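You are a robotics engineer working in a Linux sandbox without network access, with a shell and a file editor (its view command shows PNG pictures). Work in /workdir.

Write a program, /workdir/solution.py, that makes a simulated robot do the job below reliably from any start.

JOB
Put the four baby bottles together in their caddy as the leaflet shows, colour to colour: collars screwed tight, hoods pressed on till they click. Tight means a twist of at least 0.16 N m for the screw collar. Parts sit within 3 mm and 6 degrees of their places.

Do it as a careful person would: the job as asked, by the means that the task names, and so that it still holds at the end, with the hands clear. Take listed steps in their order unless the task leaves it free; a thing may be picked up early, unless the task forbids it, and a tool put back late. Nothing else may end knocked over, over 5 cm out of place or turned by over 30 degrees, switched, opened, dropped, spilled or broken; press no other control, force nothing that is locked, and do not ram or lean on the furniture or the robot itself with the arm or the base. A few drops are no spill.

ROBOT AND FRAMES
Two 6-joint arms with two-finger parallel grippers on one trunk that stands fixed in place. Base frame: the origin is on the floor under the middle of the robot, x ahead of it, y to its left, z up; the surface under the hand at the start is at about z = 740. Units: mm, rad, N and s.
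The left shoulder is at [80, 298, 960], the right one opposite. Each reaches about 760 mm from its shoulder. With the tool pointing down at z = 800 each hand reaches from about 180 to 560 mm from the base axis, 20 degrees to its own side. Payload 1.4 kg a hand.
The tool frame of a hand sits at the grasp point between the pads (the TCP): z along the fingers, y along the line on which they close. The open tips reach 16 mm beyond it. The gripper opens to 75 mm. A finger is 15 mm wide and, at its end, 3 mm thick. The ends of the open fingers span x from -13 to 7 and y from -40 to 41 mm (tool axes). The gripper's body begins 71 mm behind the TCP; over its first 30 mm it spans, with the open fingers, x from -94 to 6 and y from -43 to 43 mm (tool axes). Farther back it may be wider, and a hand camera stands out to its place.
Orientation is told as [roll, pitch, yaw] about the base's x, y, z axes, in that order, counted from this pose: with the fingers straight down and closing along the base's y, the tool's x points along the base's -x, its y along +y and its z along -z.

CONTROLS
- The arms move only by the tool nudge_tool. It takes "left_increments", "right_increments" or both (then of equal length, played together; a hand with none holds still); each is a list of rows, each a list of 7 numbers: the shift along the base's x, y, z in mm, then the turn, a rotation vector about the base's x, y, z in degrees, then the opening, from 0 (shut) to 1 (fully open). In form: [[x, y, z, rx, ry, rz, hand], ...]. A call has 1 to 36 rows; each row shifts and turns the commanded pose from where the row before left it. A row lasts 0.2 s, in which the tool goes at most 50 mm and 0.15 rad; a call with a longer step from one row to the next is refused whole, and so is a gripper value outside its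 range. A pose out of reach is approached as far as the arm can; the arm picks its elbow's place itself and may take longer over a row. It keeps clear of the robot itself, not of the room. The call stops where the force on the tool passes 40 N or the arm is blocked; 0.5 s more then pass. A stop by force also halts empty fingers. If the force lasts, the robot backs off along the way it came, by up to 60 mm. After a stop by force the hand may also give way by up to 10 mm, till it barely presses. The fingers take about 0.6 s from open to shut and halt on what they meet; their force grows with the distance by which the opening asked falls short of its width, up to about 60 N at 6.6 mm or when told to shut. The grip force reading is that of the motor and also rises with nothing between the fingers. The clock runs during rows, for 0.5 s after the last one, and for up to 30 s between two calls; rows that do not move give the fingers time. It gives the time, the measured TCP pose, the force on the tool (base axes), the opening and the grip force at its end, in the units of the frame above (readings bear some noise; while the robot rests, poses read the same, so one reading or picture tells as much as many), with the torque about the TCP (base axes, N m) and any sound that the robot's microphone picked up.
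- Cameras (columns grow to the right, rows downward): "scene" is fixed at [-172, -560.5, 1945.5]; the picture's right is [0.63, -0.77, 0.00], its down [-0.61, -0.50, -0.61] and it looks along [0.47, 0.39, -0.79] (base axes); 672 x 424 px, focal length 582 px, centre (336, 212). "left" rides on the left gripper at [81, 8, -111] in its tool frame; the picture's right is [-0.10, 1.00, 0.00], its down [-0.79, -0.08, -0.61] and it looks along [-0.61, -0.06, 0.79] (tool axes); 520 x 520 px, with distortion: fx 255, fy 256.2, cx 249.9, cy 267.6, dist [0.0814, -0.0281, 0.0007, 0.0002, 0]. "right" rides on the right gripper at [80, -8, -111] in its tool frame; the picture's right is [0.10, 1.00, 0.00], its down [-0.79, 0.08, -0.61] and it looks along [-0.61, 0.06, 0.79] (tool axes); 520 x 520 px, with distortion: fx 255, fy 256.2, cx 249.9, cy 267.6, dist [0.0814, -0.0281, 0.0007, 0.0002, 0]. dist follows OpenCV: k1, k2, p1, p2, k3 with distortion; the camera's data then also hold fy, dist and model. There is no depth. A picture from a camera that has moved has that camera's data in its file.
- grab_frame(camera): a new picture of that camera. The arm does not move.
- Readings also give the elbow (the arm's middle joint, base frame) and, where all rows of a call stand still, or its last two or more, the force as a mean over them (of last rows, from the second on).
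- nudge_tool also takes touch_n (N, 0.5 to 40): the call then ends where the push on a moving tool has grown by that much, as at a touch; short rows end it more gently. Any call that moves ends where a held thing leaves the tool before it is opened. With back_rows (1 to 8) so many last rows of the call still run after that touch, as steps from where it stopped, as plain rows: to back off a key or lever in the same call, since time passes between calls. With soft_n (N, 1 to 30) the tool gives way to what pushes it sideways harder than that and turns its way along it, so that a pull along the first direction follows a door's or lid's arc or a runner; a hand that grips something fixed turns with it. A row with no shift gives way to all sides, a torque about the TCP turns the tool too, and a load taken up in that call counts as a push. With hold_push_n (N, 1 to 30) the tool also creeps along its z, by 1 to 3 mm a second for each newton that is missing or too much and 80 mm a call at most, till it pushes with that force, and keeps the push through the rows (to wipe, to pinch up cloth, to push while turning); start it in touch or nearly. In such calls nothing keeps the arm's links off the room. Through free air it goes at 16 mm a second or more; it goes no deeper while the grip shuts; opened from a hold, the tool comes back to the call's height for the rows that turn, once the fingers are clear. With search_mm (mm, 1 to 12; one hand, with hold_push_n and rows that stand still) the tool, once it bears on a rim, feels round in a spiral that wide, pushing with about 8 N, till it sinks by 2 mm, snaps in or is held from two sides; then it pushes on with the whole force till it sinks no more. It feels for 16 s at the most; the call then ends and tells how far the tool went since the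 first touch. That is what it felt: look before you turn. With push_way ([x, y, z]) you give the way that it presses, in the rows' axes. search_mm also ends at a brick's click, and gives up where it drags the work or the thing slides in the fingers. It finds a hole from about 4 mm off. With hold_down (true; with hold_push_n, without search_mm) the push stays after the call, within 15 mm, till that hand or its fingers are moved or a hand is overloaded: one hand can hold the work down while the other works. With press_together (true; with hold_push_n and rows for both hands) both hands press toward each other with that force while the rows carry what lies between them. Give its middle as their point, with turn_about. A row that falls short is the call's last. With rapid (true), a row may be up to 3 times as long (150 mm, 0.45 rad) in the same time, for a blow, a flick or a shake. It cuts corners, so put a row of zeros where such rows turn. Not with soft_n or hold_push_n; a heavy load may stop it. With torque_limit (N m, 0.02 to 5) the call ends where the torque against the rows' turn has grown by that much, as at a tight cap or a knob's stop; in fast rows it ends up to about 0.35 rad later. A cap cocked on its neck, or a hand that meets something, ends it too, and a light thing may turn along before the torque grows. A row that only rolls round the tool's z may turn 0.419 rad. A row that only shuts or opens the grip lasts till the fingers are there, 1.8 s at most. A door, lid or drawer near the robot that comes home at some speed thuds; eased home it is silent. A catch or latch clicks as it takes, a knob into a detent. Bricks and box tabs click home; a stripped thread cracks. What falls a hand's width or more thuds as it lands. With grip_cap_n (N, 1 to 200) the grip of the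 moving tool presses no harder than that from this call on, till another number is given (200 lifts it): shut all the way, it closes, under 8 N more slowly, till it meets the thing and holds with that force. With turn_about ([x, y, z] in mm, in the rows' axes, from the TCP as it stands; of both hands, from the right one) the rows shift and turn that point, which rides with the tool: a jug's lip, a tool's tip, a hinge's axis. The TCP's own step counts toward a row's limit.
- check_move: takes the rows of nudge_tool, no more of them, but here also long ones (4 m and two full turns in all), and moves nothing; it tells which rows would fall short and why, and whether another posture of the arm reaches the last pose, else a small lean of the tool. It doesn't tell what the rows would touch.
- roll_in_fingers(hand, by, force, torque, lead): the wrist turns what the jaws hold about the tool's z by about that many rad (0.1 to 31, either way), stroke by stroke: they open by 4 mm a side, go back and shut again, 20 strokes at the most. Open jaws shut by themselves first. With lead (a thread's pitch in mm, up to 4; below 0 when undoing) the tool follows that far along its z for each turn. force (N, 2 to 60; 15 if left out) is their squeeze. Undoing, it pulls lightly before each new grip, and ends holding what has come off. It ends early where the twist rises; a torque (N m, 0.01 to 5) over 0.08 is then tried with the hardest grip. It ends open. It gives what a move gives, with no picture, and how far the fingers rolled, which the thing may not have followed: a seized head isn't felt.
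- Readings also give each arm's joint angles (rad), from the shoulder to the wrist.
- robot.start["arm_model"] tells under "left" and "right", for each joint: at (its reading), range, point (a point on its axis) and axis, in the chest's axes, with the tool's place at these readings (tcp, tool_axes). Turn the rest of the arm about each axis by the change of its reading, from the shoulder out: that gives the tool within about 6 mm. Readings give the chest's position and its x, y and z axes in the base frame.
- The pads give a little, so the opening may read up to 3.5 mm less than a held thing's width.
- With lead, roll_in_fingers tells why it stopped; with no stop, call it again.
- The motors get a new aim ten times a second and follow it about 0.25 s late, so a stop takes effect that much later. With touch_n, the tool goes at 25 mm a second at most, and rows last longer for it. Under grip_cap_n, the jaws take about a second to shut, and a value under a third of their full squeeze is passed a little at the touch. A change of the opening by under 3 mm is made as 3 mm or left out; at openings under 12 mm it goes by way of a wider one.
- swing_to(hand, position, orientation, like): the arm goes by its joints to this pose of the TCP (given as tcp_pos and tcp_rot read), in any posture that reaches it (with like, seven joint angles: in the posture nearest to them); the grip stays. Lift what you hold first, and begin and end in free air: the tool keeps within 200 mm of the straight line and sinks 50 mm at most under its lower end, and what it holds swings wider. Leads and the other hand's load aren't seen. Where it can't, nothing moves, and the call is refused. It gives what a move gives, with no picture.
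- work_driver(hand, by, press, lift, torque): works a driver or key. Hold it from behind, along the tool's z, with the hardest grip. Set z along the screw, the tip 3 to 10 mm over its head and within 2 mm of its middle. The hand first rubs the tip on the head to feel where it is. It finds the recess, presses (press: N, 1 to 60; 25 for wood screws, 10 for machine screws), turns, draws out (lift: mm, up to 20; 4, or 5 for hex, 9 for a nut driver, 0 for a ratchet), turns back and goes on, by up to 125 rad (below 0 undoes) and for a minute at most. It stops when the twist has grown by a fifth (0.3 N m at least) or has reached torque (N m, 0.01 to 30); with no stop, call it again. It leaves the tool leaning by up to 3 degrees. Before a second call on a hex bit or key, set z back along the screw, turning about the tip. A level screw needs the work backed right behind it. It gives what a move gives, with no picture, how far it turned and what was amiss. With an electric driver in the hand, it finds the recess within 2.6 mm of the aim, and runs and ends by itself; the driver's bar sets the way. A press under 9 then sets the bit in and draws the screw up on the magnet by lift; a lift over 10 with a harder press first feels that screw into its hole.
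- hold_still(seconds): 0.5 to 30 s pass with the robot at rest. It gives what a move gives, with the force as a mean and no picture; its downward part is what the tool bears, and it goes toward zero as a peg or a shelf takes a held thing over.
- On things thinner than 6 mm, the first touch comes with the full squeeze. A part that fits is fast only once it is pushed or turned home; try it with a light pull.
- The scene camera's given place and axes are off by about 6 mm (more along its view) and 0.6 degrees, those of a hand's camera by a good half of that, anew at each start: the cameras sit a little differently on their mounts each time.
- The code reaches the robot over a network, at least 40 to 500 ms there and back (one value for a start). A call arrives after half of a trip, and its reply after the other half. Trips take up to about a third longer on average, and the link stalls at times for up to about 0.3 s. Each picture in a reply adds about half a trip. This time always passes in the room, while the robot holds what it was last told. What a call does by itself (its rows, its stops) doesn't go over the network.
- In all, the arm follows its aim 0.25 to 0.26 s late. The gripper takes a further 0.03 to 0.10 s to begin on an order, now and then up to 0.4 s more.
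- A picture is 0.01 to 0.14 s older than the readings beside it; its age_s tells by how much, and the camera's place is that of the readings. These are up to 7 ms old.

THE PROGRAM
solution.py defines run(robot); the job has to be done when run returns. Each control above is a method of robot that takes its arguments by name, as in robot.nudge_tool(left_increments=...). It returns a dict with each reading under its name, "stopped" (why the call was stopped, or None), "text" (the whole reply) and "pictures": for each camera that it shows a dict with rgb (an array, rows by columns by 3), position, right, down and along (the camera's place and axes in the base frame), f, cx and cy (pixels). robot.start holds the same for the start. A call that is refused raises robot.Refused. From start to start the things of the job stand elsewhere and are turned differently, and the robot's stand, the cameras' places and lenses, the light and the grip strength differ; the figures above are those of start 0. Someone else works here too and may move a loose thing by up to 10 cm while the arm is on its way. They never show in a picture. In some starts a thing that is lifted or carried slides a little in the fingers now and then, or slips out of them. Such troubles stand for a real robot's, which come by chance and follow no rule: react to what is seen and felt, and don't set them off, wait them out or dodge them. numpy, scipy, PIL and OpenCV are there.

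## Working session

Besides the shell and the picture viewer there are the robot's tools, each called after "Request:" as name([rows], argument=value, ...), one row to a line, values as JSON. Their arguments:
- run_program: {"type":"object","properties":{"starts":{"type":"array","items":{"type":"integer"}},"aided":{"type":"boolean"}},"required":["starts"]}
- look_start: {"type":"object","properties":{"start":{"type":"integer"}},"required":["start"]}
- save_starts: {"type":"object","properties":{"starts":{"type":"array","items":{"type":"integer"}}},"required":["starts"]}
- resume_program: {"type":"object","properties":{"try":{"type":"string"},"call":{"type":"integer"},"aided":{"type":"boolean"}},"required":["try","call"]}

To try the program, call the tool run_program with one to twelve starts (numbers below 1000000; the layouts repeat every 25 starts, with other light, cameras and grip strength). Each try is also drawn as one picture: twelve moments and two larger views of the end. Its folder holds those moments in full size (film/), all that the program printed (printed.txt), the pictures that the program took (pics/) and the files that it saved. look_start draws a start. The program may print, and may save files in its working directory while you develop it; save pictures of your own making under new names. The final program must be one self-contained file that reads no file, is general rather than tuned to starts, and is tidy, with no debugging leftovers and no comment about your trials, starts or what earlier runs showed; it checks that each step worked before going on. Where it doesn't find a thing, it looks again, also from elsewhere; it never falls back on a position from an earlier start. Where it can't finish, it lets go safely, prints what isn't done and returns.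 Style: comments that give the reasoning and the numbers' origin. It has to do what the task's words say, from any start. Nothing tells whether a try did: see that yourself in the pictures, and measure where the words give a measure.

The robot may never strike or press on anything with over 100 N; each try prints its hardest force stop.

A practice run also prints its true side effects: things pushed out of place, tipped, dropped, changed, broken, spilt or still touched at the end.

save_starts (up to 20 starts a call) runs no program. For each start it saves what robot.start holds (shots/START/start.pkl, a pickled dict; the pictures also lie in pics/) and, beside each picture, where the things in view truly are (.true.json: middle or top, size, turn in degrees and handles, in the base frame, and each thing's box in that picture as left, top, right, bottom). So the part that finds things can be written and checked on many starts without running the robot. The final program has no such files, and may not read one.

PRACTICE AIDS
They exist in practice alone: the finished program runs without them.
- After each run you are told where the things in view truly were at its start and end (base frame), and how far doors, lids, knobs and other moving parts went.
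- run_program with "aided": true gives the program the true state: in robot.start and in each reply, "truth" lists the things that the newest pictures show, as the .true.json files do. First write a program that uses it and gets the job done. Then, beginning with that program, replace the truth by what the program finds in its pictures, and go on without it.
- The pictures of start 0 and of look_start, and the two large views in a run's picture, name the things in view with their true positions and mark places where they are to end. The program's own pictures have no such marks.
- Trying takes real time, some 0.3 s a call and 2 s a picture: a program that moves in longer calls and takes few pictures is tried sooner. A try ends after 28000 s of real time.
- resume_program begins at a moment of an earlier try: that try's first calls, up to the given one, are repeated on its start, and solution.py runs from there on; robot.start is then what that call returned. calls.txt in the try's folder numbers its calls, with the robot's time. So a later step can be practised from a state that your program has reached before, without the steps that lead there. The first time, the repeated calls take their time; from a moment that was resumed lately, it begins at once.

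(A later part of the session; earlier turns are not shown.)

```bash
cd /workdir; cat src/8_job.py
```

```text
# --------------------------------------------------------------------------- the job

CUP = Grip(13, (-24, 66), 75, 64.2, 50)
HANDLE = Grip(62, (36, 72), 75, 53.5, 50)           # a bottle in its cup, by the clear part and past all that is on it
RACK_TOP = Grip(67, (-18, 36), 75, 45, 30)          # across the rack's top plate
HOOK = Grip(-7.5, (-114, -66, 66, 114), 0, 0, 10, 16, fits=False)   # the shut fingers' tip, about a level axis
BAND = Grip(3, (-24, 48), 68, 52.5, 60)             # the collar's knurled band
TIPS = Grip(50.4, (-12, 48), 0, 0, 10, 16)          # shut fingers 3 mm over the hood's flat top
CLOCKWISE = -np.radians(np.arange(0, 360, 4))
TIGHT, CLICKED = 89.5, 100.5                        # heights over the bottle's foot of a collar and a hood that are home
TWIST = .17                                         # N m; the job asks for 0.16
PITCH = 3.8                                         # mm; the collar sinks by 5.5 mm on its way
RUN_DOWN = 600                                      # degrees; a collar goes down its thread in some 525
COMPASS = about(2, np.arange(12) * np.pi / 6)[..., 0]
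STEPS = ("bottle", "vent", "teat", "collar", "hood")


class Stroke:
    """A turn of a collar by one arm, in one lean, while it presses down."""

    def __init__(self, choices, lean, spins, press):
        self.side, self.lean, self.spins, self.press = choices.side, lean, spins, press
        self.backs, self.degrees = choices.back[lean, spins], 4 * (len(spins) - 1)

    def tools(self, collar):
        return BAND.tools(collar.position, UP, CLOCKWISE[self.spins])[self.lean]


class Job(Bench):
    """The leaflet's steps."""

    def __init__(self, robot):
        super().__init__(robot)
        self.done = {colour: [] for colour in COLOURS}
        self.nearer = 0                             # mm; how much nearer than usual the cups are wanted
        self.slides = 0                             # of the caddy; each one has to gain more than the one before

    def open_seats(self, kind):
        return [colour for colour in COLOURS if kind not in self.done[colour]]

    def parts(self, kind):
        """One loose part for each open seat of this kind, as far as they are known."""
        if kind in ("vent", "teat"):
            return self.loose(kind)[:len(self.open_seats(kind))]
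        return [body for colour in self.open_seats(kind) for body in self.loose(kind, colour)[:1]]

    def complete(self, *kinds):
        return all(len(self.parts(kind)) == len(self.open_seats(kind)) for kind in kinds)

    def attempt(self, step, *arguments, tries=20):
        """Repeat a step till it says that it is done.  A move that goes well counts as a quarter of a try."""
        self.shunned.clear()
        while tries > 0:
            try:
                self.planned = None
                self.recover()
                if step(*arguments):
                    return
                tries -= .25
            except (Trouble, self.robot.Refused) as trouble:
                print(f"Trying again: {trouble}.")
                tries -= 1
                # Where no plan was found at all, those that went wrong before get another chance.
                self.shunned[:] = [] if self.planned is None else self.shunned + [self.planned]
        raise Trouble("too many tries went wrong")

    def find_all(self):
        self.search(lambda: self.complete("cup", *STEPS), least=3)
        if not self.complete("cup"):
            raise Trouble("the caddy was not found")
        self.cups.update({cup.colour: cup for cup in self.parts("cup")})
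        for body in [b for b in self.world.bodies if b.kind == "cup" and b not in self.cups.values()]:
            self.world.remove(body)
        self.home = self.caddy()
        footprint(plate_of(self.home), self.ground.plates)
        self.ground.outline_things()
        self.rack_home = self.ground.rack
        return True

    # ---- the caddy

    def at_home(self, caddy, slack=0):
        """The job lets a thing end 5 cm and 30 degrees from its place; the slack takes up half of the margin."""
        distance, angle = gap(caddy, self.home)
        return (distance < 42.5 + 3.5 * slack) & (angle < np.radians(24.5 + 2.5 * slack))

    def best_slide(self, goals, further=lambda goal, blockers: 0):
        """The best place for the caddy, of its own and these, and the parts that stand in its way there.

        A bottle spins in its cup unless it is pressed down with some 24 N, which an arm gives up to
        550 mm from its shoulder.  A slide that has to be undone at the end is the last resort.
        """
        caddy, cups = self.caddy(), np.array([cup.position for cup in self.cups.values()])
        goals = np.array([caddy, *goals])
        moved = apply(goals @ inverse(caddy), cups)
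        far = np.min([norm(moved[..., :2] - shoulder[:2]) for shoulder in SHOULDER.values()], 0).max(1) + self.nearer
        slide = norm(moved - cups).max(1)
        stays = np.arange(len(goals)) == 0
        cost = (np.maximum(far[:, None] - (500, 535, 548), 0) @ (1, 2, 6) + .1 * slide + (20 + 8 * self.slides) * ~stays
                + 60 * ~self.at_home(goals, stays) + np.maximum(gap(goals, self.home)[0] - 45, 0))
        fixed, rim = distance_to((self.ground.heights() > 0) | ~self.ground.table), rim_of(PLATE)
        others = {b: b.points() for b in self.world.bodies if b not in self.stacks()}
        best = cost[0] + further(caddy, []), caddy, []
        for index in np.argsort(cost[1:]) + 1:
            if cost[index] >= best[0]:
                break
            way = between(caddy, goals[index], 4)
            if fixed[cells_of(apply(way, rim))].min() < min(10, fixed[cells_of(apply(caddy, rim))].min()):
                continue
            blockers = [b for b, points in others.items()
                        if (abs(apply(inverse(way), points)[..., :2]) < PLATE[:2] + 8).all(-1).any()]
            total = cost[index] + sum(3 if b.kind == "bottle" else 8 for b in blockers)
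            if total < best[0]:
                best = min(best, (total + further(goals[index], blockers), goals[index], blockers), key=lambda each: each[0])
        return best[1:]

    def move_caddy(self, goal, blockers):
        """Set aside one of the parts in the caddy's way, or else slide it.  False if nothing is moved."""
        if blockers:
            self.set_aside(min(blockers, key=lambda body: self.source(body).cost.min()), swept(self.caddy(), goal, 12))
            return True
        return not np.array_equal(goal, self.caddy()) and self.slide_caddy(goal)

    def tows(self, lengths):
        """Where the caddy gets when any one of its bottles is shifted by one of these lengths, any way."""
        shifts = np.vstack([length * COMPASS for length in lengths])
        return np.vstack([towed(self.caddy(), cup.position, shifts) for cup in self.cups.values()])

    def bring_caddy(self):
        """One move towards having the caddy near enough to press on.  True once no move is worth it."""
        if not self.open_seats("bottle"):
            return not self.move_caddy(*self.best_slide(self.tows(range(20, 141, 10))))
        goals = [pose(about(2, angle) @ self.home[:3, :3], self.home[:3, 3] + (x, y, 0))
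                 for x in range(-150, 1, 6) for y in range(-42, 43, 6) for angle in np.radians(np.arange(-24, 25, 2))]
        return not self.move_caddy(*self.best_slide(goals))

    def shift_caddy(self, body):
        """One move towards getting a part out from behind the bottles.  False if no move is worth it."""
        def fetching(goal, blockers):
            return np.inf if body in blockers else 15 * self.with_caddy(goal).source(body, *blockers).cost.min()

        caddy, stacks = self.caddy(), self.stacks()
        if body in stacks or not self.source(body, *stacks).cost.min() + RELAY < self.source(body).cost.min():
            return False
        goal, blockers = self.best_slide(self.tows((35, 70, 110)), fetching)
        if not self.move_caddy(goal, blockers):
            return False
        if not blockers:                            # at once, before the caddy is brought back
            self.set_aside(body, swept(caddy, self.caddy(), 40))
        return True

    def return_caddy(self):
        if self.at_home(self.caddy(), 1):
            return True
        goals = self.tows(range(20, 141, 10))
        if not self.slide_caddy(goals[np.hypot(*gap(goals, self.home) * np.array([[1], [100]])).argmin()]):
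            raise Trouble("the caddy cannot be put back")
        return False

    def slide_caddy(self, goal):
        """Slide the caddy by an empty cup, which turns it at will, or else by a bottle.  False if no arm can."""
        caddy, offers = self.caddy(), []
        after = self.room(*self.stacks())
        for cup in self.cups.values():
            motion, before = goal @ inverse(caddy), self.room(cup)
            end, grip, extra = apply(motion, cup.position[None])[0], CUP, norm(cup.position - caddy[:3, 3]) / 60
            if cup.kind == "bottle":
                distance, angle = gap(towed(caddy, cup.position, end - cup.position), goal)
                motion, grip, extra = pose(np.eye(3), end - cup.position), HANDLE, 10 + (distance + 100 * angle) / 3
            for side in SIDE:
                here = Choices(self.world, before, side, grip, cup.position, UP)
                there = Choices(self.world, after, side, grip, end, UP, spins=SPINS + turn_of(motion[:3, :3])[2])
                cost = here.cost + there.cost + extra
                best = np.unravel_index(cost.argmin(), cost.shape)
                offers.append((cost[best], side, cup, grip, motion, here.tools[best], here.back[best], there.back[best]))
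        cost, side, cup, grip, motion, tool, back, away = min(offers, key=lambda offer: offer[0])
        if cost == np.inf:
            return False
        arm = self.use(side)
        arm.opening = grip.opening
        self.approach(arm, cup, tool, back)
        arm.shut(grip.force)
        if abs(arm.width - grip.width) > 4:
            raise Trouble("the caddy is not in the fingers")
        start, self.slides = arm.tool, self.slides + 1
        try:
            arm.haul(motion @ start)
        finally:
            moved = levelled(arm.tool @ inverse(start), cup.position)
            if grip is HANDLE:
                moved = towed(caddy, cup.position, apply(moved, cup.position[None])[0] - cup.position) @ inverse(caddy)
            self.world.move(self.stacks(), moved, spread(4, 0, 0, .03 if grip is CUP else .08))
        arm.relax()
        arm.open(grip.opening)
        arm.back = away
        arm.leave()
        self.find_caddy()
        return True

    # ---- the rack

    def shift_rack(self, body):
        """One move towards having the rack where the hand gets at this part.  False if no move is worth it.

        It stays within 38 mm and 22 degrees of its place, so it need not be put back.
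        """
        rack, home, least = self.ground.rack, self.rack_home, self.source(body).cost.min() - RELAY
        if least < 0 or norm(self.ground.off_rack(body.position[None])[0]) > 160:
            return False
        others = {b: b.points() for b in self.world.bodies if norm((b.position - rack[:3, 3])[:2]) < 300}
        fixed, rim = distance_to((self.ground.board > 0) | footprint(plate_of(self.caddy())) | ~self.ground.table), rim_of(RACK_FOOT)
        fetching = {b: np.inf if b is body or b.placed else RELAY + self.source(b).cost.min() for b in others}

        def beside(racks, points):
            return (abs(apply(inverse(racks), points)[..., :2]) - RACK_FOOT[:2]).max(-1).min()

        best = None
        for angle in np.radians((0, -11, 11, -22, 22)):
            for shift in 38 * COMPASS:
                goal = pose(about(2, angle) @ home[:3, :3], home[:3, 3] + shift)
                way = between(rack, goal, 4)
                blockers = [b for b, points in others.items() if beside(way, points) < min(8, beside(rack, points) - 1)]
                cost = abs(angle) + sum(fetching[b] for b in blockers)
                if cost < least and fixed[cells_of(apply(way, rim))].min() >= min(10, fixed[cells_of(apply(rack, rim))].min()):
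                    cost += self.with_rack(goal).source(body, *blockers).cost.min()
                    if cost < least:
                        least, best = cost, (goal, blockers)
        if best is None:
            return False
        goal, blockers = best
        if blockers:
            self.set_aside(min(blockers, key=fetching.get), widened(footprint(apply(np.array([rack, goal]), rim)), 40))
            return True
        return self.move_rack(goal)

    def move_rack(self, goal):
        """Lift the rack a little by the middle of its top plate and set it down at the goal.  False if no arm can."""
        rack, room, offers = self.ground.rack, self.with_rack(np.eye(4)).room(), []
        for side in SIDE:
            here, there = (Choices(self.world, room, side, RACK_TOP, place[:3, 3], UP, [8 * UP],
                                   turn_of(place[:3, :3])[2] + np.array([0, np.pi])) for place in (rack, goal))
            cost = here.cost + there.cost
            best = np.unravel_index(cost.argmin(), cost.shape)
            offers.append((cost[best], side, here.tools[best], there.tools[best]))
        cost, side, tool, end = min(offers, key=lambda offer: offer[0])
        if cost == np.inf:
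            return False
        arm = self.use(side)
        arm.opening, self.planned = RACK_TOP.opening, tool
        arm.travel(arm.joints([shifted(tool, STANDOFF * UP)])[0], self.room())
        arm.back, self.rack_lost = STANDOFF * UP, True
        for over in (25, 0):
            view, plate = self.look(arm), apply(inverse(self.camera(arm)) @ rack, rim_of(RACK - (10, 10, 0)))
            if view.coloured("wood", view.project(plate), 0).mean() > .15:
                raise Trouble("the rack is not where it was")
            arm.settle(shifted(tool, over * UP), 2, 2.5)
        arm.shut(RACK_TOP.force)
        if abs(arm.width - RACK_TOP.width) > 4:
            raise Trouble("the rack is not in the fingers")
        try:
            for place in shifted(tool, 7 * UP), shifted(end, 7 * UP), end:
                arm.line(place, 3)
        finally:
            self.ground.rack = levelled(arm.tool @ inverse(tool), rack[:3, 3]) @ rack
        arm.relax()
        arm.open(RACK_TOP.opening)
        arm.leave()
        self.find_rack()
        return True

    # ---- the parts

    def seat(self, kind, colour, *without):
        base, (height, rise, _, _) = self.cups[colour], SEATS[kind]
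        room = self.room(*self.beneath(base.position), *self.lying_on(kind, colour), *without)
        return Station(self.world, room, GRIPS[kind], base.position + height * UP, UP, [rise / 2 * UP, (rise + 6) * UP], base)

    def lying_on(self, kind, colour):
        place = self.cups[colour].position + SEATS[kind].height * UP
        return [b for b in self.loose(kind) if norm(b.position - place) < 20]

    def seated(self, body, colour, tilt=5):
        """Whether a part is on its seat.  Level and low enough, it is round or in the part below, which centres it."""
        off = body.position - self.cups[colour].position - SEATS[body.kind].height * UP
        lowest = -8 if body.kind == "collar" else -3.5
        return norm(off[:2]) < 4.5 and lowest < off[2] < 2.3 and body.axis[2] > np.cos(np.radians(tilt))

    def merge(self, body, colour, height):
        """From now on the part is one body with its bottle.  What it hides is no longer looked for."""
        self.done[colour].append(body.kind)
        if body.kind == "bottle":
            self.world.remove(self.cups[colour])
            body.placed, self.cups[colour] = True, body
            body.layers.append(("cup", colour, -height))
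            return
        self.world.remove(body)
        hidden, stack = {"teat": "vent", "hood": "teat"}.get(body.kind), self.cups[colour]
        stack.layers = [layer for layer in stack.layers if layer[0] != hidden] + [(body.kind, body.colour, height)]

    def fit(self, kind):
        """One move towards having a part of this kind on each bottle.  True once all four are there."""
        self.ground.outline_things()
        for colour in self.open_seats(kind):
            for body in self.lying_on(kind, colour):
                if body.seen < 4 and not self.seated(body, colour, 2.5):
                    self.inspect(body.position, kind)
                if body not in self.world.bodies:
                    return False
                if self.seated(body, colour) or kind == "hood" and (kind, colour) in self.snapped:
                    if self.caddy_ready or kind not in ("collar", "hood"):
                        self.merge(body, colour, self.finish(body))
                        return False
        colours = self.open_seats(kind)
        if not colours:
            return True
        if self.complete(kind):                     # a later part that the map lacks could be run into
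            self.search(lambda: self.complete(*STEPS), most=4)
        if not self.complete(kind):
            if not self.search(lambda: self.complete(kind), kind):
                raise Trouble(f"a {kind} is missing")
            return False
        if not self.caddy_ready:
            self.caddy_ready = self.bring_caddy()
            return False
        bodies = self.parts(kind)
        for body in bodies:
            if body.tipped:
                if not (self.shift_rack(body) or self.shift_caddy(body)):
                    self.stand_up(body)
                return False
        sources, seats = [self.source(body) for body in bodies], [self.seat(kind, colour) for colour in colours]
        fitting = np.array([[body.colour in (colour, "blue", "tan") and self.lying_on(kind, colour) in ([], [body])
                             for colour in colours] for body in bodies])
        for stops in ([], None):
            if stops is None:
                stops = self.stops(bodies[0])
            ways = [[cheapest(source, [seat], stops) for seat in seats] for source in sources]
            costs = np.array([[way[0] for way in row] for row in ways])
            pairs = zip(*linear_sum_assignment(np.where(fitting, np.minimum(costs, 60 if stops else 3 * RELAY), 1000)))
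            row, column = min(pairs, key=lambda pair: costs[pair])
            if costs[row, column] < 2 * RELAY:
                break
        if self.shift_rack(bodies[row]) or self.shift_caddy(bodies[row]):
            return False
        if costs[row, column] == np.inf:
            self.make_room(bodies[row], colours[column], stops)
        else:
            self.carry(bodies[row], sources[row], ways[row][column][1])
        return False

    def make_room(self, body, colour, stops):
        """No grip brings a part: set aside a neighbour that is in the way, draw the part nearer, or look again."""
        def cost(*without):
            return cheapest(self.source(body, *without), [self.seat(body.kind, colour, *without)], stops)[0]

        places = np.array([body.position, self.cups[colour].position])
        others = {b: norm((places - b.position)[:, :2]).min() for b in self.world.bodies
                  if b is not body and not b.placed and b.seen >= 2}
        others = {b: distance / 50 + self.source(b).cost.min() for b, distance in others.items() if distance < 160}
        if cost(*(b for b in others if others[b] < np.inf)) < np.inf:
            self.set_aside(min(others, key=lambda b: others[b] + min(cost(b), 30)),
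                           distance_to(footprint(places[:1]) | footprint(places[1:])) < 130)
        elif not (body.kind == "collar" and body.upright and self.drag(body)):
            self.inspect(body.position, body.kind)
            raise Trouble(f"there is no way to bring the {body.colour} {body.kind}")

    def drag(self, collar):
        """Draw a collar nearer with a fingertip in its hole.  False if there is no way.

        To reach farther than a grip can, the hand has to lie so flat that its camera must be at the side.
        """
        room, offers = self.room(collar), []
        dip = -17 * UP                              # from 9 mm over the hole, till the finger's flank lies on its rim
        for side, shoulder in SHOULDER.items():
            inward = unit((shoulder - collar.position) * (1, 1, 0))
            for way in about(2, np.radians(np.arange(-45, 46, 15))) @ inward:
                for shift in np.outer((50, 75, 100), way):
                    if room.distance(collar.position + np.linspace(0, 1, 9)[:, None] * shift).min() < RADIUS["collar"]:
                        continue
                    choices = Choices(self.world, room, side, HOOK, collar.position + 26 * UP - 5 * way, cross(way, UP),
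                                      [dip, dip + shift / 2, dip + shift], np.radians(np.arange(0, 360, 3)))
                    best = np.unravel_index(choices.cost.argmin(), choices.cost.shape)
                    after = Station(self.world, room, GRIPS["collar"], collar.position + shift, UP, [20 * UP]).cost.min()
                    offers.append((choices.cost[best] + min(after, 10), side, shift, choices.tools[best], choices.back[best]))
        cost, *way = min(offers, key=lambda offer: offer[0], default=[np.inf])
        if cost == np.inf:
            return False
        side, shift, tool, back = way
        arm = self.use(side)
        arm.opening = 0.0
        tool = self.approach(arm, collar, tool, back)
        for step in dip, dip + shift + 8 * unit(shift):
            arm.line(shifted(tool, step), 4)
        collar.position = collar.position + shift
        self.world.loosen(collar, collar.rest_spread(8))
        arm.back = STANDOFF * UP
        arm.leave()
        self.look(arm)
        return True

    # ---- screwing and pressing

    def stroke(self, collar, presses, least, most):
        """The longest clockwise stroke between these degrees, under the first of these presses that allows one."""
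        room = self.room(collar, *self.beneath(collar.position))
        sunk = [-6 * UP]                            # the hand sinks under the press
        both_arms = [Choices(self.world, room, side, BAND, collar.position, UP, sunk, CLOCKWISE) for side in SIDE]
        for press in presses:
            offers = []
            for choices in both_arms:
                cost = np.where(most_press(choices.side, choices.q) >= press, choices.cost, np.inf)
                cost = np.where(cost < 5, cost, np.inf)
                for degrees in range(most, least - 1, -12):
                    spins = (np.arange(len(CLOCKWISE))[:, None] + np.arange(degrees // 4 + 1)) % len(CLOCKWISE)
                    total = 12 * cost[:, spins].mean(2) - degrees
                    lean, first = np.unravel_index(total.argmin(), total.shape)
                    offers.append((total[lean, first], choices, lean, spins[first]))
            total, choices, lean, spins = min(offers, key=lambda offer: offer[0])
            if total < np.inf:
                return Stroke(choices, lean, spins, press)
        raise Trouble(f"no arm can turn the {collar.colour} collar")

    def twist(self, arm, collar, stroke, **options):
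        """Shut, press, turn and let go.  Gives why the turn stopped, if it did."""
        tools = stroke.tools(collar)
        arm.settle(tools[0], step=4)
        arm.shut(BAND.force)
        if abs(arm.width - BAND.width) > 2.5:
            raise Trouble(f"the {collar.colour} collar is not rightly in the fingers")
        path = arm.joints(tools @ inverse(tools[0]) @ arm.tool) - arm.q
        stop = arm.follow([arm.q] * 4, np.linspace(0, stroke.press, 5)[1:])
        # Counted from where the press has left the joints: the links give some 6 mm, which takes a tenth off it.
        stop = stop or arm.follow(arm.q + path[1:], stroke.press, **options)
        if not stop:
            arm.follow([arm.q] * 3, np.linspace(stroke.press, 0, 4)[1:])
            arm.relax()
        arm.open(BAND.opening)
        arm.back = stroke.backs[gap(tools, arm.tool)[1].argmin()]
        bottle = self.cups[collar.colour]
        collar.turned += stroke.degrees * (not stop)
        height = (collar.position - bottle.position) @ bottle.axis - PITCH * stroke.degrees / 360
        self.world.loosen(bottle, spread(1, 0, 0))
        self.world.attach(collar, bottle, max(height, TIGHT), spread(.5, 1.2, .01))
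        return stop

    def begin(self, collar, stroke):
        arm = self.use(stroke.side)
        arm.opening = BAND.opening
        self.approach(arm, collar, stroke.tools(collar)[0], stroke.backs[0])
        return arm

    def rewind(self, arm, collar, stroke):
        """Take the open fingers back round the collar."""
        tools = stroke.tools(collar)
        arm.must(arm.follow(arm.joints(tools[gap(tools, arm.tool)[1].argmin()::-2])))
        arm.back = stroke.backs[0]
        self.look(arm)

    def screw(self, collar):
        """Run the collar down and tighten it.

        The bottle turns along in its cup at about 0.0085 N m for each newton of press.  So 24 N
        leave the collar at 0.2 N m, and no stroke can strip the thread.
        """
        if collar.turned < RUN_DOWN:
            stroke = self.stroke(collar, (12,), 36, 180)
            arm = self.begin(collar, stroke)
            while True:
                arm.must(self.twist(arm, collar, stroke))
                if collar.turned >= RUN_DOWN:
                    break
                self.rewind(arm, collar, stroke)
            arm.leave()
        stroke = self.stroke(collar, range(27, 19, -1), 36, 60)
        arm, tight = self.begin(collar, stroke), False
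        for count in range(6):                      # two strokes to tighten, then others to feel that it holds
            if count:
                self.rewind(arm, collar, stroke)
            stop = self.twist(arm, collar, stroke, **({"torque_limit": TWIST} if count > 1 else {}))
            tight = "torque" in (stop or "")
            if tight:
                break
            if "blocked" in (stop or ""):           # the press was more than the arm can give here
                stroke.press -= 1.5
            else:
                arm.must(stop)
        arm.leave()
        self.look(arm)
        if not tight:
            raise Trouble(f"the {collar.colour} collar does not get tight")
        return TIGHT

    def click(self, hood):
        """Press the hood with the shut fingers till it is heard to snap on, which takes some 18 N."""
        room, offers = self.room(hood, *self.beneath(hood.position)), []
        for side in SIDE:
            choices = Choices(self.world, room, side, TIPS, hood.position, UP)
            press = np.minimum(np.nan_to_num(most_press(side, choices.q)), 28)
            best = np.unravel_index((choices.cost - press).argmin(), press.shape)
            offers.append((choices.cost[best] - press[best], side, press[best], choices.tools[best], choices.back[best]))
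        cost, side, press, tool, back = min(offers, key=lambda offer: offer[0])
        if cost == np.inf:
            raise Trouble(f"no arm can press the {hood.colour} hood")
        arm = self.use(side)
        arm.opening = 0.0
        tool = self.approach(arm, hood, tool, back)
        arm.line(shifted(tool, -4.5 * UP), 2)
        arm.follow([arm.q] * 12, np.linspace(0, press, 13)[1:])
        arm.follow([arm.q] * 3, np.linspace(press, 0, 4)[1:])
        arm.leave()
        self.world.loosen(hood, spread(1, 1.5, .01))
        self.look(arm)
        if arm.handled not in self.snapped:
            raise Trouble(f"the {hood.colour} hood did not click")
        return CLICKED

    def finish(self, body):
        """Do what a part on its seat still needs.  Gives its height there."""
        if body.kind not in ("collar", "hood"):
            return SEATS[body.kind].height
        try:
            height = self.screw(body) if body.kind == "collar" else self.click(body)
        except Trouble:                             # a nearer caddy allows a harder press; three failures are worth a slide
            self.nearer, self.caddy_ready = self.nearer + 8, False
            raise
        self.nearer = 0
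        return height

    def work(self):
        self.survey()
        self.attempt(self.find_all, tries=2)
        for kind in STEPS:
            self.attempt(self.fit, kind)
        self.attempt(self.return_caddy, tries=6)

    def withdraw(self):
        for arm in self.arms.values():
            arm.park(self.room())
        return True


def run(robot):
    job = Job(robot)
    for task in job.work, lambda: job.attempt(job.withdraw, tries=4):   # done or not, the hands end empty and clear
        try:
            task()
        except Trouble as trouble:
            print(f"Giving up: {trouble}.")
    for colour in COLOURS:
        missing = [kind for kind in STEPS if kind not in job.done[colour]]
        if missing:
            print(f"Not done on the {colour} bottle: {', '.join(missing)}.")
```

```bash
cd /workdir; cat src/7_bench.py
```

```text
# --------------------------------------------------------------------------- looking and fetching

def lookout(side, heading, reach, height, tilt, roll):
    """The posture for a hand so far from its shoulder, leant outward and rolled (degrees; arrays too)."""
    heading, tilt, roll = np.radians([SIDE[side] * heading, tilt, SIDE[side] * roll])
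    facing = about(2, heading)
    place = SHOULDER[side] * (1, 1, 0) + facing[..., 0] * np.expand_dims(reach, -1) + UP * np.expand_dims(height, -1)
    return solve_chain(side, pose(facing @ about(1, -tilt) @ about(2, roll) @ DOWN, place))


# A near and a far arc of overlapping pictures cover all that an arm can reach.
SWEEP = [(35, 230, 960, 0, 0), (-10, 230, 960, 0, 20), (-50, 300, 995, 0, 0), (-50, 420, 980, 10, -30),
         (-25, 490, 960, 20, 30), (-10, 360, 990, 5, -50), (10, 470, 960, 20, -20), (30, 420, 980, 10, 40)]
LOOKOUTS = np.reshape(np.meshgrid(np.arange(-60, 49, 18), (250, 330, 410, 490), 990, (0, 15, 30), np.arange(-90, 91, 45)), (5, -1))
LATTICE = np.stack(np.meshgrid(*(np.arange(a, b, 25) for a, b in WORK_AREA.T), TABLE + 15), -1).reshape(-1, 3)

# A part that catches on a rim is lifted and tried again: in the middle, then round it.
ASIDES = np.array([(0, 0, 0), (0, 0, 0), (2, 0, 0), (-2, 0, 0), (0, 2, 0), (0, -2, 0), *(2.6 * CORNERS)])
# Where someone may have put the caddy, seen from where it was: up to 10 cm away, and turned.
CADDY_MOVES = np.array([pose(about(2, angle), np.array([x, y, 0])) for angle in np.radians(np.arange(-45, 46, 3))
                        for x in range(-114, 115, 6) for y in range(-114, 115, 6) if np.hypot(x, y) < 120])


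class Bench:
    """The table as the robot knows it, and how a part is found, taken and put down."""

    def __init__(self, robot):
        self.robot, self.world, self.ground = robot, Map(dict(MOUNT)), Ground()
        self.planned, self.shunned = None, []       # the tool's pose being worked towards; those that led to trouble
        self.snapped = set()                        # the parts that were heard to snap home
        self.arms = {side: Arm(robot, side, self.world, self.snapped) for side in SIDE}
        self.cups, self.lenses = self.world.cups, {}
        self.home = self.rack_home = None           # where the caddy and the rack stood before the robot moved them
        self.rack_lost = False
        self.caddy_ready = False                    # whether it stands near enough to work on
        self.doubt = np.ones(len(LATTICE))          # how likely an unknown part is at each lattice point

    def caddy(self):
        return caddy_pose(np.array([self.cups[colour].position for colour in COLOURS]))

    def room(self, *without):
        bodies = [body for body in self.world.bodies if body not in without]
        return Room(self.world, self.ground.heights(), bodies, self.caddy() if self.cups else None, self.shunned)

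    def with_rack(self, rack):
        """The bench as it would be with the rack at this pose."""
        bench = copy.copy(self)
        bench.ground = copy.copy(self.ground)
        bench.ground.rack = rack
        return bench

    def with_caddy(self, caddy):
        """The bench as it would be with the caddy at this pose."""
        bench, moved = copy.copy(self), {body: copy.copy(body) for body in self.stacks()}
        for body in moved.values():
            body.position = apply(caddy @ inverse(self.caddy()), body.position[None])[0]
        bench.world, bench.cups = copy.copy(self.world), {colour: moved[cup] for colour, cup in self.cups.items()}
        bench.world.bodies = [moved.get(body, body) for body in self.world.bodies]
        return bench

    def use(self, side):
        """The arm of this side, with the other one out of its way."""
        for arm in self.arms.values():
            if arm.side != side and not arm.parked:
                arm.park(self.room())
        return self.arms[side]

    # ---- looking

    def picture(self, arm):
        reply = self.robot.grab_frame(camera=arm.side)
        arm.listen(reply)
        return View(reply["pictures"][arm.side])

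    def look(self, arm, astray=None):
        view, mount, held = self.picture(arm), self.world.mounts[arm.side], []
        view.hide_fingers(mount, arm.width)
        view.in_rack = inverse(self.ground.rack) @ self.camera(arm)
        if arm.load:
            arm.load.check(view, mount, arm.width, arm.tool[2, :3], self.solids(arm.side, arm.q, view))
            held = solids_of(arm.load.body.layers, *arm.load.in_view(mount))
        was_lost = self.caddy_lost
        self.world.observe(arm.side, arm.q, view, held, astray)
        self.ground.carve(view, self.camera(arm), held + self.solids(arm.side, arm.q, view))
        if self.caddy_lost and not was_lost:
            raise Trouble("the caddy is not where it was")
        return view

    @property
    def caddy_lost(self):
        return self.world.caddy_missed >= 2

    def camera(self, arm):
        return self.world.camera(arm.side, arm.q)[0]

    def solids(self, side, q, view):
        return [solid for solids in self.world.ahead(view, self.world.camera(side, q)[0]).values() for solid in solids]

    def sees(self, body):
        return body in self.world.bodies and body.last == self.world.looks

    def in_sight(self, side, postures, points, room):
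        """How well the camera shows each point (columns) in each posture (rows): 0 for not, 1 from 300 mm."""
        view, cameras = self.lenses[side], self.world.tool(side, postures) @ self.world.mounts[side]
        own, eyes = apply(inverse(cameras), points), cameras[:, None, :3, 3]
        seen = view.shows(view.project(own)) & (own[..., 2] > 30) & (norm(own) < 480)
        for height in (35, 55, 75, 100):
            share = (TABLE + height - points[:, 2:]) / (eyes[..., 2:] - points[:, 2:])
            seen &= (room.heights[cells_of(points + share * (eyes - points))] < height) | (share[..., 0] < 0)
        return seen * np.minimum(300 / norm(own), 1.5)

    def survey(self):
        """Sweep both cameras over the table, and learn the cameras' mounts and the arms' errors."""
        shots, room = [], self.room()
        for side in SIDE:
            arm = self.use(side)
            for view in SWEEP:
                arm.travel(lookout(side, *view), room)
                shots.append((side, arm.q, self.picture(arm)))
            views = [view for _, _, view in shots[-len(SWEEP):]]
            self.world.mounts[side], self.lenses[side] = find_mount(side, views, arm.width), views[0]
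            for view in views:
                view.hide_fingers(self.world.mounts[side], arm.width)
        for _ in range(2):                          # the first pass only finds the arms' errors
            self.world.restart()
            for shot in shots:
                self.world.observe(*shot)
        for side, q, view in shots:
            self.ground.carve(view, self.world.camera(side, q)[0], self.solids(side, q, view))
        self.ground.outline_table()
        self.ground.outline_things()
        self.world.table = widened(self.ground.table, -20)
        self.doubt *= self.ground.table[cells_of(LATTICE)]
        room = self.room()
        for side, q, _ in shots:
            self.doubt[self.in_sight(side, q[None], LATTICE, room)[0] > 0] *= .3

    def suspect(self, place):
        """A part is gone from here.  It is most likely near: others move things by 10 cm at the most."""
        near = np.exp(-(norm(LATTICE[:, :2] - place[:2]) / 110) ** 2)
        self.doubt = np.maximum(self.doubt, (.03 + near) * self.ground.table[cells_of(LATTICE)])

    def look_at(self, points, weights, visited, astray=None):
        """Look at as much of these points as one picture shows, not from where it was tried.

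        Gives the arm, its picture and which points that shows.
        """
        room, offers = self.room(), []
        for arm in [arm for arm in self.arms.values() if arm.load] or self.arms.values():
            postures = lookout(arm.side, *LOOKOUTS)
            postures = postures[(margins(postures) > (.1, .1, .3, .1, .1, .1)).all(1)]
            postures = postures[room.clearance(arm.side, postures, OPEN) >= 25]
            seen = self.in_sight(arm.side, postures, points, room)
            gain = seen @ weights / (3 + abs(postures - arm.q).max(1) + arm.parked)
            for q in [arm.q] + [q for side, q in visited if side == arm.side]:
                gain *= np.minimum(abs(postures - q).max(1) / .6, 1) ** 2
            offers.append((gain.max(), arm.side, postures[gain.argmax()], seen[gain.argmax()] > 0))
        _, side, posture, seen = max(offers, key=lambda offer: offer[0])
        arm = self.use(side)
        visited += [(side, arm.q), (side, posture)]
        if not arm.load:
            arm.opening = OPEN
        arm.travel(posture, room)
        return arm, self.look(arm, astray), seen

    def search(self, found, astray=None, least=0, most=14):
        """Look from wherever most is still to be seen, till `found()` holds."""
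        visited = []
        for count in range(most):
            if count >= least and found():
                return True
            unsure = [b.position + HEIGHT[b.kind] * UP for b in self.world.bodies if b.seen < 2]
            weights = np.r_[self.doubt, np.full(len(unsure), 20 * self.doubt.max())]
            _, _, seen = self.look_at(np.vstack([LATTICE, *unsure]), weights, visited, astray)
            self.doubt[seen[:len(LATTICE)]] *= .3
        return found()

    def inspect(self, place, astray=None):
        """Look at a place from two new sides."""
        visited = []
        for _ in range(2):
            self.look_at(place + 40 * CORNERS, np.ones(4), visited, astray)

    def find_caddy(self):
        """Find the caddy after a move: the place where its colours fit best is tried, till each cup was seen."""
        cups, visited, since = list(self.cups.values()), [], self.world.looks
        places = self.caddy() @ CADDY_MOVES
        stacks = self.stacks()
        for _ in range(8):
            points = apply(self.caddy(), np.array([(x, y, 60) for x in range(-200, 201, 50) for y in (-60, 0, 60)], float))
            arm, view, _ = self.look_at(points, np.ones(len(points)), visited)
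            if sum(map(self.sees, cups)) < 2:
                motions, fit = places @ inverse(self.caddy()), 0
                for cup in cups:
                    layers = [layer for layer in cup.layers if layer[1] == cup.colour]
                    points = np.vstack(list(rings_of(layers, cup.position, cup.axis, 5))[:len(layers)]).reshape(-1, 3)
                    pixels = view.project(apply(inverse(self.camera(arm)) @ motions, points))
                    fit += view.coloured(cup.colour, pixels, .3).mean(1)    # out of sight: neither for nor against
                self.world.move(stacks, motions[fit.argmax()], spread(6, 0, 0, .05))
                for body in [b for b in self.world.bodies if b not in stacks and self.beneath(b.position)]:
                    self.world.remove(body)         # it was a moved cup, taken for something else
                self.look(arm)
                since = self.world.looks - 1
            if all(cup.last > since for cup in cups):
                footprint(plate_of(self.caddy()), self.ground.plates)
                self.caddy_ready = False
                return
        raise Trouble("the caddy was not found again")

    def find_rack(self):
        """Outline the rack anew, from many sides."""
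        points, visited = np.vstack([apply(self.ground.rack, rim_of(RACK_FOOT + (out, out, 0))) for out in (10, 70)]), []
        self.ground.forget_rack()
        weights = np.ones(len(points))
        for _ in range(6):
            weights[self.look_at(points, weights, visited)[2]] *= .3
        self.ground.outline_things()
        self.rack_lost = False

    def loose(self, kind, colour=None):
        """The parts of a kind that are not yet in place and were seen twice, the latest first."""
        bodies = [b for b in self.world.bodies if b.kind == kind and colour in (None, b.colour) and b.seen >= 2
                  and (kind == "cup" or not b.placed)]
        return sorted(bodies, key=lambda body: -body.last)

    # ---- planning

    def beneath(self, position):
        """The cup at this place with all that is in it."""
        return [b for b in self.world.bodies if b.placed and norm((b.position - position)[:2]) < 25]

    def stacks(self):
        """All that moves with the caddy."""
        return [b for b in self.world.bodies if b.placed or self.beneath(b.position) and b.position[2] > TABLE + 4]

    def way_out(self, body):
        """The shifts that get a part free of what it lies in or under."""
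        if self.beneath(body.position):
            return [SEATS[body.kind].rise * UP]
        if body.kind == "vent" and body.upright:    # it hangs in the rack, or leans on it
            return [45 * body.axis, 90 * body.axis]
        points, away = body.points(), unit(self.ground.off_rack(body.position[None])[0])
        out = next((out for out in range(0, 80, 5) if norm(self.ground.off_rack(points + out * away)).min() > 6), 0)
        return [out * away + 4 * UP, out * away + 20 * UP] if out else [20 * UP]

    def source(self, body, *without):
        room = self.room(body, *self.beneath(body.position), *without)
        place = self.world, room, grips_for(body), body.position, body.axis, self.way_out(body)
        station = Station(*place)
        if body.kind == "vent" and not body.upright and station.cost.min() > 3:
            return min([station] + [Station(*place, skew=skew) for skew in SKEWS], key=lambda each: each.cost.min())
        return station

    def stops(self, body, barred=None, tilts=None, count=18):
        """Free places on the table where this part could be set down as it lies, or at these tilts; if tilted, in 8 ways."""
        room = self.room(body)
        free = distance_to((room.heights > 0) | widened(~self.ground.table, 25) | (False if barred is None else barred))
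        places = [(x, y, TABLE) for x in range(250, 640, 15) for y in range(-570, 571, 15)]
        places = np.array([p for p in places if min(norm((p - s)[:2]) for s in SHOULDER.values()) < 580])
        # Room for the part and the fingers; the more and the nearer the middle, where both arms get, the better.
        room_left = free[cells_of(places)] - RADIUS[body.kind]
        order = np.argsort(-np.minimum(room_left, 45) + abs(places[:, 1]) / 20 + abs(places[:, 0] - 360) / 20)
        chosen = []
        for place in places[order[room_left[order] > 14]]:
            if len(chosen) < count and all(norm(place - other) > 55 for other in chosen):
                chosen.append(place)
        stations = []
        lying = [TIPPED[body.kind][0]] + [180] * int(body.axis[2] < -.95) if body.tipped else [RESTS[body.kind][0][0]]
        for tilt in tilts or lying:
            for heading in np.arange(8 if tilt % 180 else 1) * np.pi / 4:
                axis = about(2, heading) @ about(1, np.radians(tilt)) @ UP
                points = body.points((np.zeros(3), axis))
                offset = -np.r_[points.mean(0)[:2], points[:, 2].min()]
                stations += [Station(self.world, room, grips_for(body), place + offset, axis, [20 * UP])
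                             for place in chosen if free[cells_of(place + offset + points)].min() > 10]
        return stations

    # ---- taking and putting

    def approach(self, arm, body, tool, back):
        """Bring the fingers round a part, looking on the way, as someone may move it.  Gives the pose reached."""
        inside, planned, glimpses = body.in_view(tool), body.position, 0
        self.planned, arm.handled = tool, (body.kind, body.colour)
        arm.travel(arm.joints([shifted(tool, back)])[0], self.room())
        arm.back = back
        # The last look is from 3 mm higher on the part, where a small error meets neither table nor flange.
        for shift in (None, .5 * back + 3 * body.axis, 3 * body.axis):
            if shift is not None:
                arm.settle(shifted(tool, shift), 2 + norm(shift) / 20, 2.5 + norm(shift) / 20)
            view = self.look(arm)
            # What is out of sight is taken to be where it was seen last; a moved caddy shows in any look.
            glimpses += self.sees(body) or body.turned or body.placed or body.exposed(view, self.camera(arm)) < .5
            if body not in self.world.bodies or norm(body.position - planned) > 15 or shift is not None and not glimpses:
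                if not glimpses:
                    self.world.remove(body)
                self.suspect(planned)
                raise Trouble(f"the {body.colour} {body.kind} is not where it was")
            tool = aimed(tool, inside, body.position, body.axis)
        for _ in range(3):                          # a light part is easily nudged on the last millimetres
            arm.settle(tool, step=4)
            self.look(arm)
            tool = aimed(tool, inside, body.position, body.axis)
            if arm.near(tool, 2, 2.5):
                return tool
        if gap(arm.tool, tool)[0] > 7:
            raise Trouble(f"the hand does not get to the {body.colour} {body.kind}")
        return tool

    def take(self, body, source, option):
        choices, lean = source.options[option]
        arm, grip = self.use(choices.side), choices.grip
        arm.opening = choices.opening
        self.approach(arm, body, *choices.best(lean)[1:])
        arm.shut(grip.force)
        if abs(arm.width - grip.width) > grip.slack:
            self.world.loosen(body, body.rest_spread(8))
            raise Trouble(f"the fingers closed to {arm.width:.0f} mm on the {body.colour} {body.kind}")
        arm.load, start = Load(body, grip, arm.tool), arm.tool
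        self.world.remove(body)
        arm.back = source.shifts[-1]
        for shift in source.shifts:
            arm.line(shifted(start, shift), 6)
        arm.back = None
        self.look(arm)
        return arm

    def lower(self, arm, station, tool):
        """Bring the part in the hand down on a station.  False if it slid in the fingers on the way."""
        load, base, anchor = arm.load, station.base, arm.load.anchor
        height, rise, near, release = SEATS[load.body.kind] if base else (0, 20, 6, -.5)

        # A squeezed teat is 1.5 mm farther from the camera than it looks, and cocks on the vent's knob from 2 mm on.
        allowance = 1.5 * (load.body.kind == "teat") * unit(tool[:3, 0] * (1, 1, 0))

        def goal(over):                             # a seat is where the map has it now
            place = base.position + height * UP + allowance if base else station.position
            return aimed(tool, load.inside, place + over * UP, station.axis)

        arm.travel(arm.joints([goal(rise + 6)])[0], self.room())
        self.look(arm)
        if load.anchor is not anchor:
            return False
        arm.settle(goal(rise), 2, 3)
        arm.back = rise * UP
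        arm.settle(goal(near), 1.5, 3)
        for aside in ASIDES:
            for _ in range(4 if base else 0):
                self.look(arm)
                if load.anchor is not anchor:
                    return False
                if arm.near(shifted(goal(near), aside), .9, 1.7):
                    break
                arm.settle(shifted(goal(near), aside), .7, 1.4)
            if release == near:
                return True
            # No farther than the seat: pressed on it, a leaning hand gives way sideways.
            arm.line(shifted(arm.tool, (goal(release)[2, 3] - arm.tool[2, 3]) * UP), 3)
            if not base or arm.tool[2, 3] - goal(0)[2, 3] < 3:
                return True
            arm.line(shifted(arm.tool, (goal(near)[2, 3] - arm.tool[2, 3]) * UP), 4)
        arm.leave()
        self.inspect(base.position)                 # the part in the hand may have hidden its seat
        raise Trouble(f"the {load.body.colour} {load.body.kind} does not go down on its seat")

    def put(self, arm, station):
        """Set the part in the hand down at a station, planning for the way that it truly lies in the fingers."""
        load, base = arm.load, station.base
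        kind, colour = load.body.kind, load.body.colour
        for _ in range(3):
            cost, tool, back = station.way(arm)
            if cost == np.inf:
                raise Trouble(f"the {colour} {kind} cannot be put there as it lies in the fingers")
            self.planned = tool
            if self.lower(arm, station, tool):
                break
            arm.leave()
        else:
            raise Trouble(f"the {colour} {kind} keeps sliding in the fingers")
        arm.relax()
        level = base.position[2] + SEATS[kind].height if base else station.position[2]
        body, arm.load = Body(kind, colour, np.r_[apply(arm.tool, load.inside[0][None])[0, :2], level], station.axis), None
        if kind != "vent" and station.axis[2] < 1:  # it falls upright, or lies as only a tumbled part does
            body.askew = station.axis[2] < np.cos(np.radians(TIPPED[kind][1] + 1))
            body.position, body.axis = (body.position, body.axis) if body.askew else (np.r_[body.position[:2], TABLE], UP)
        body.seen = 1
        self.world.add(body, spread(2, 2, .04) if base and kind != "bottle" else body.rest_spread(3))
        arm.open(load.grip.opening)
        arm.back = back
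        arm.leave()
        self.look(arm, kind)
        if not self.sees(body):
            self.suspect(body.position)
            if kind == "teat" and body in self.world.bodies:
                self.world.remove(body)             # a cocked teat can pass for a level one where that is expected

    def put_anywhere(self, arm):
        """Set the part in the hand down on the table, as nearly as it rests as the hand can."""
        rest = RESTS[arm.load.body.kind][0][0]
        for tilt in sorted([rest, *range(12, 181, 24)], key=lambda tilt: abs(tilt - rest)):
            ways = [(stop.way(arm)[0], stop) for stop in self.stops(arm.load.body, tilts=[tilt])]
            cost, stop = min(ways, key=lambda way: way[0], default=(np.inf, None))
            if cost < np.inf:
                return self.put(arm, stop)
        raise Trouble("there is no place to set a part down")

    def carry(self, body, source, target):
        self.put(self.take(body, source, (source.cost + target.cost).argmin()), target)

    def stand_up(self, body):
        """One move towards having a tipped part upright.  It may have to be turned round or laid on its side first."""
        source, targets, stops = self.source(body), [], self.stops(body, count=6)
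        for tilt in np.linspace(0, TIPPED[body.kind][1], 4):
            targets += self.stops(body, tilts=[tilt], count=6)
            cost, first = cheapest(source, targets, stops)
            if cost < 3 * RELAY:
                break
        if cost == np.inf:
            self.inspect(body.position, body.kind)
            raise Trouble(f"there is no way to stand the {body.colour} {body.kind} up")
        self.carry(body, source, first)

    def set_aside(self, body, barred):
        source, stops = self.source(body), self.stops(body, barred)
        costs = [(source.cost + stop.cost).min() for stop in stops]
        if min(costs, default=np.inf) == np.inf:
            raise Trouble(f"the {body.colour} {body.kind} is in the way and cannot be moved")
        self.carry(body, source, stops[np.argmin(costs)])

    def recover(self):
        """After trouble: draw the hands back, and leave them empty."""
        for arm in self.arms.values():
            if arm.load and abs(arm.width - arm.load.grip.width) > arm.load.grip.slack + 2.5:
                arm.load = None
                self.suspect(arm.tool[:3, 3])
            if not arm.load and not arm.opening:
                arm.relax()
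                arm.open(arm.width + 14)
            arm.leave()
        if self.caddy_lost:
            before = self.caddy()
            try:
                self.find_caddy()
            finally:
                self.home = self.caddy() @ inverse(before) @ self.home
        if self.rack_lost:
            before = self.ground.rack
            self.find_rack()
            self.rack_home = self.ground.rack @ inverse(before) @ self.rack_home
        for arm in self.arms.values():
            if arm.load:
                self.look(arm)
                self.put_anywhere(arm)
```

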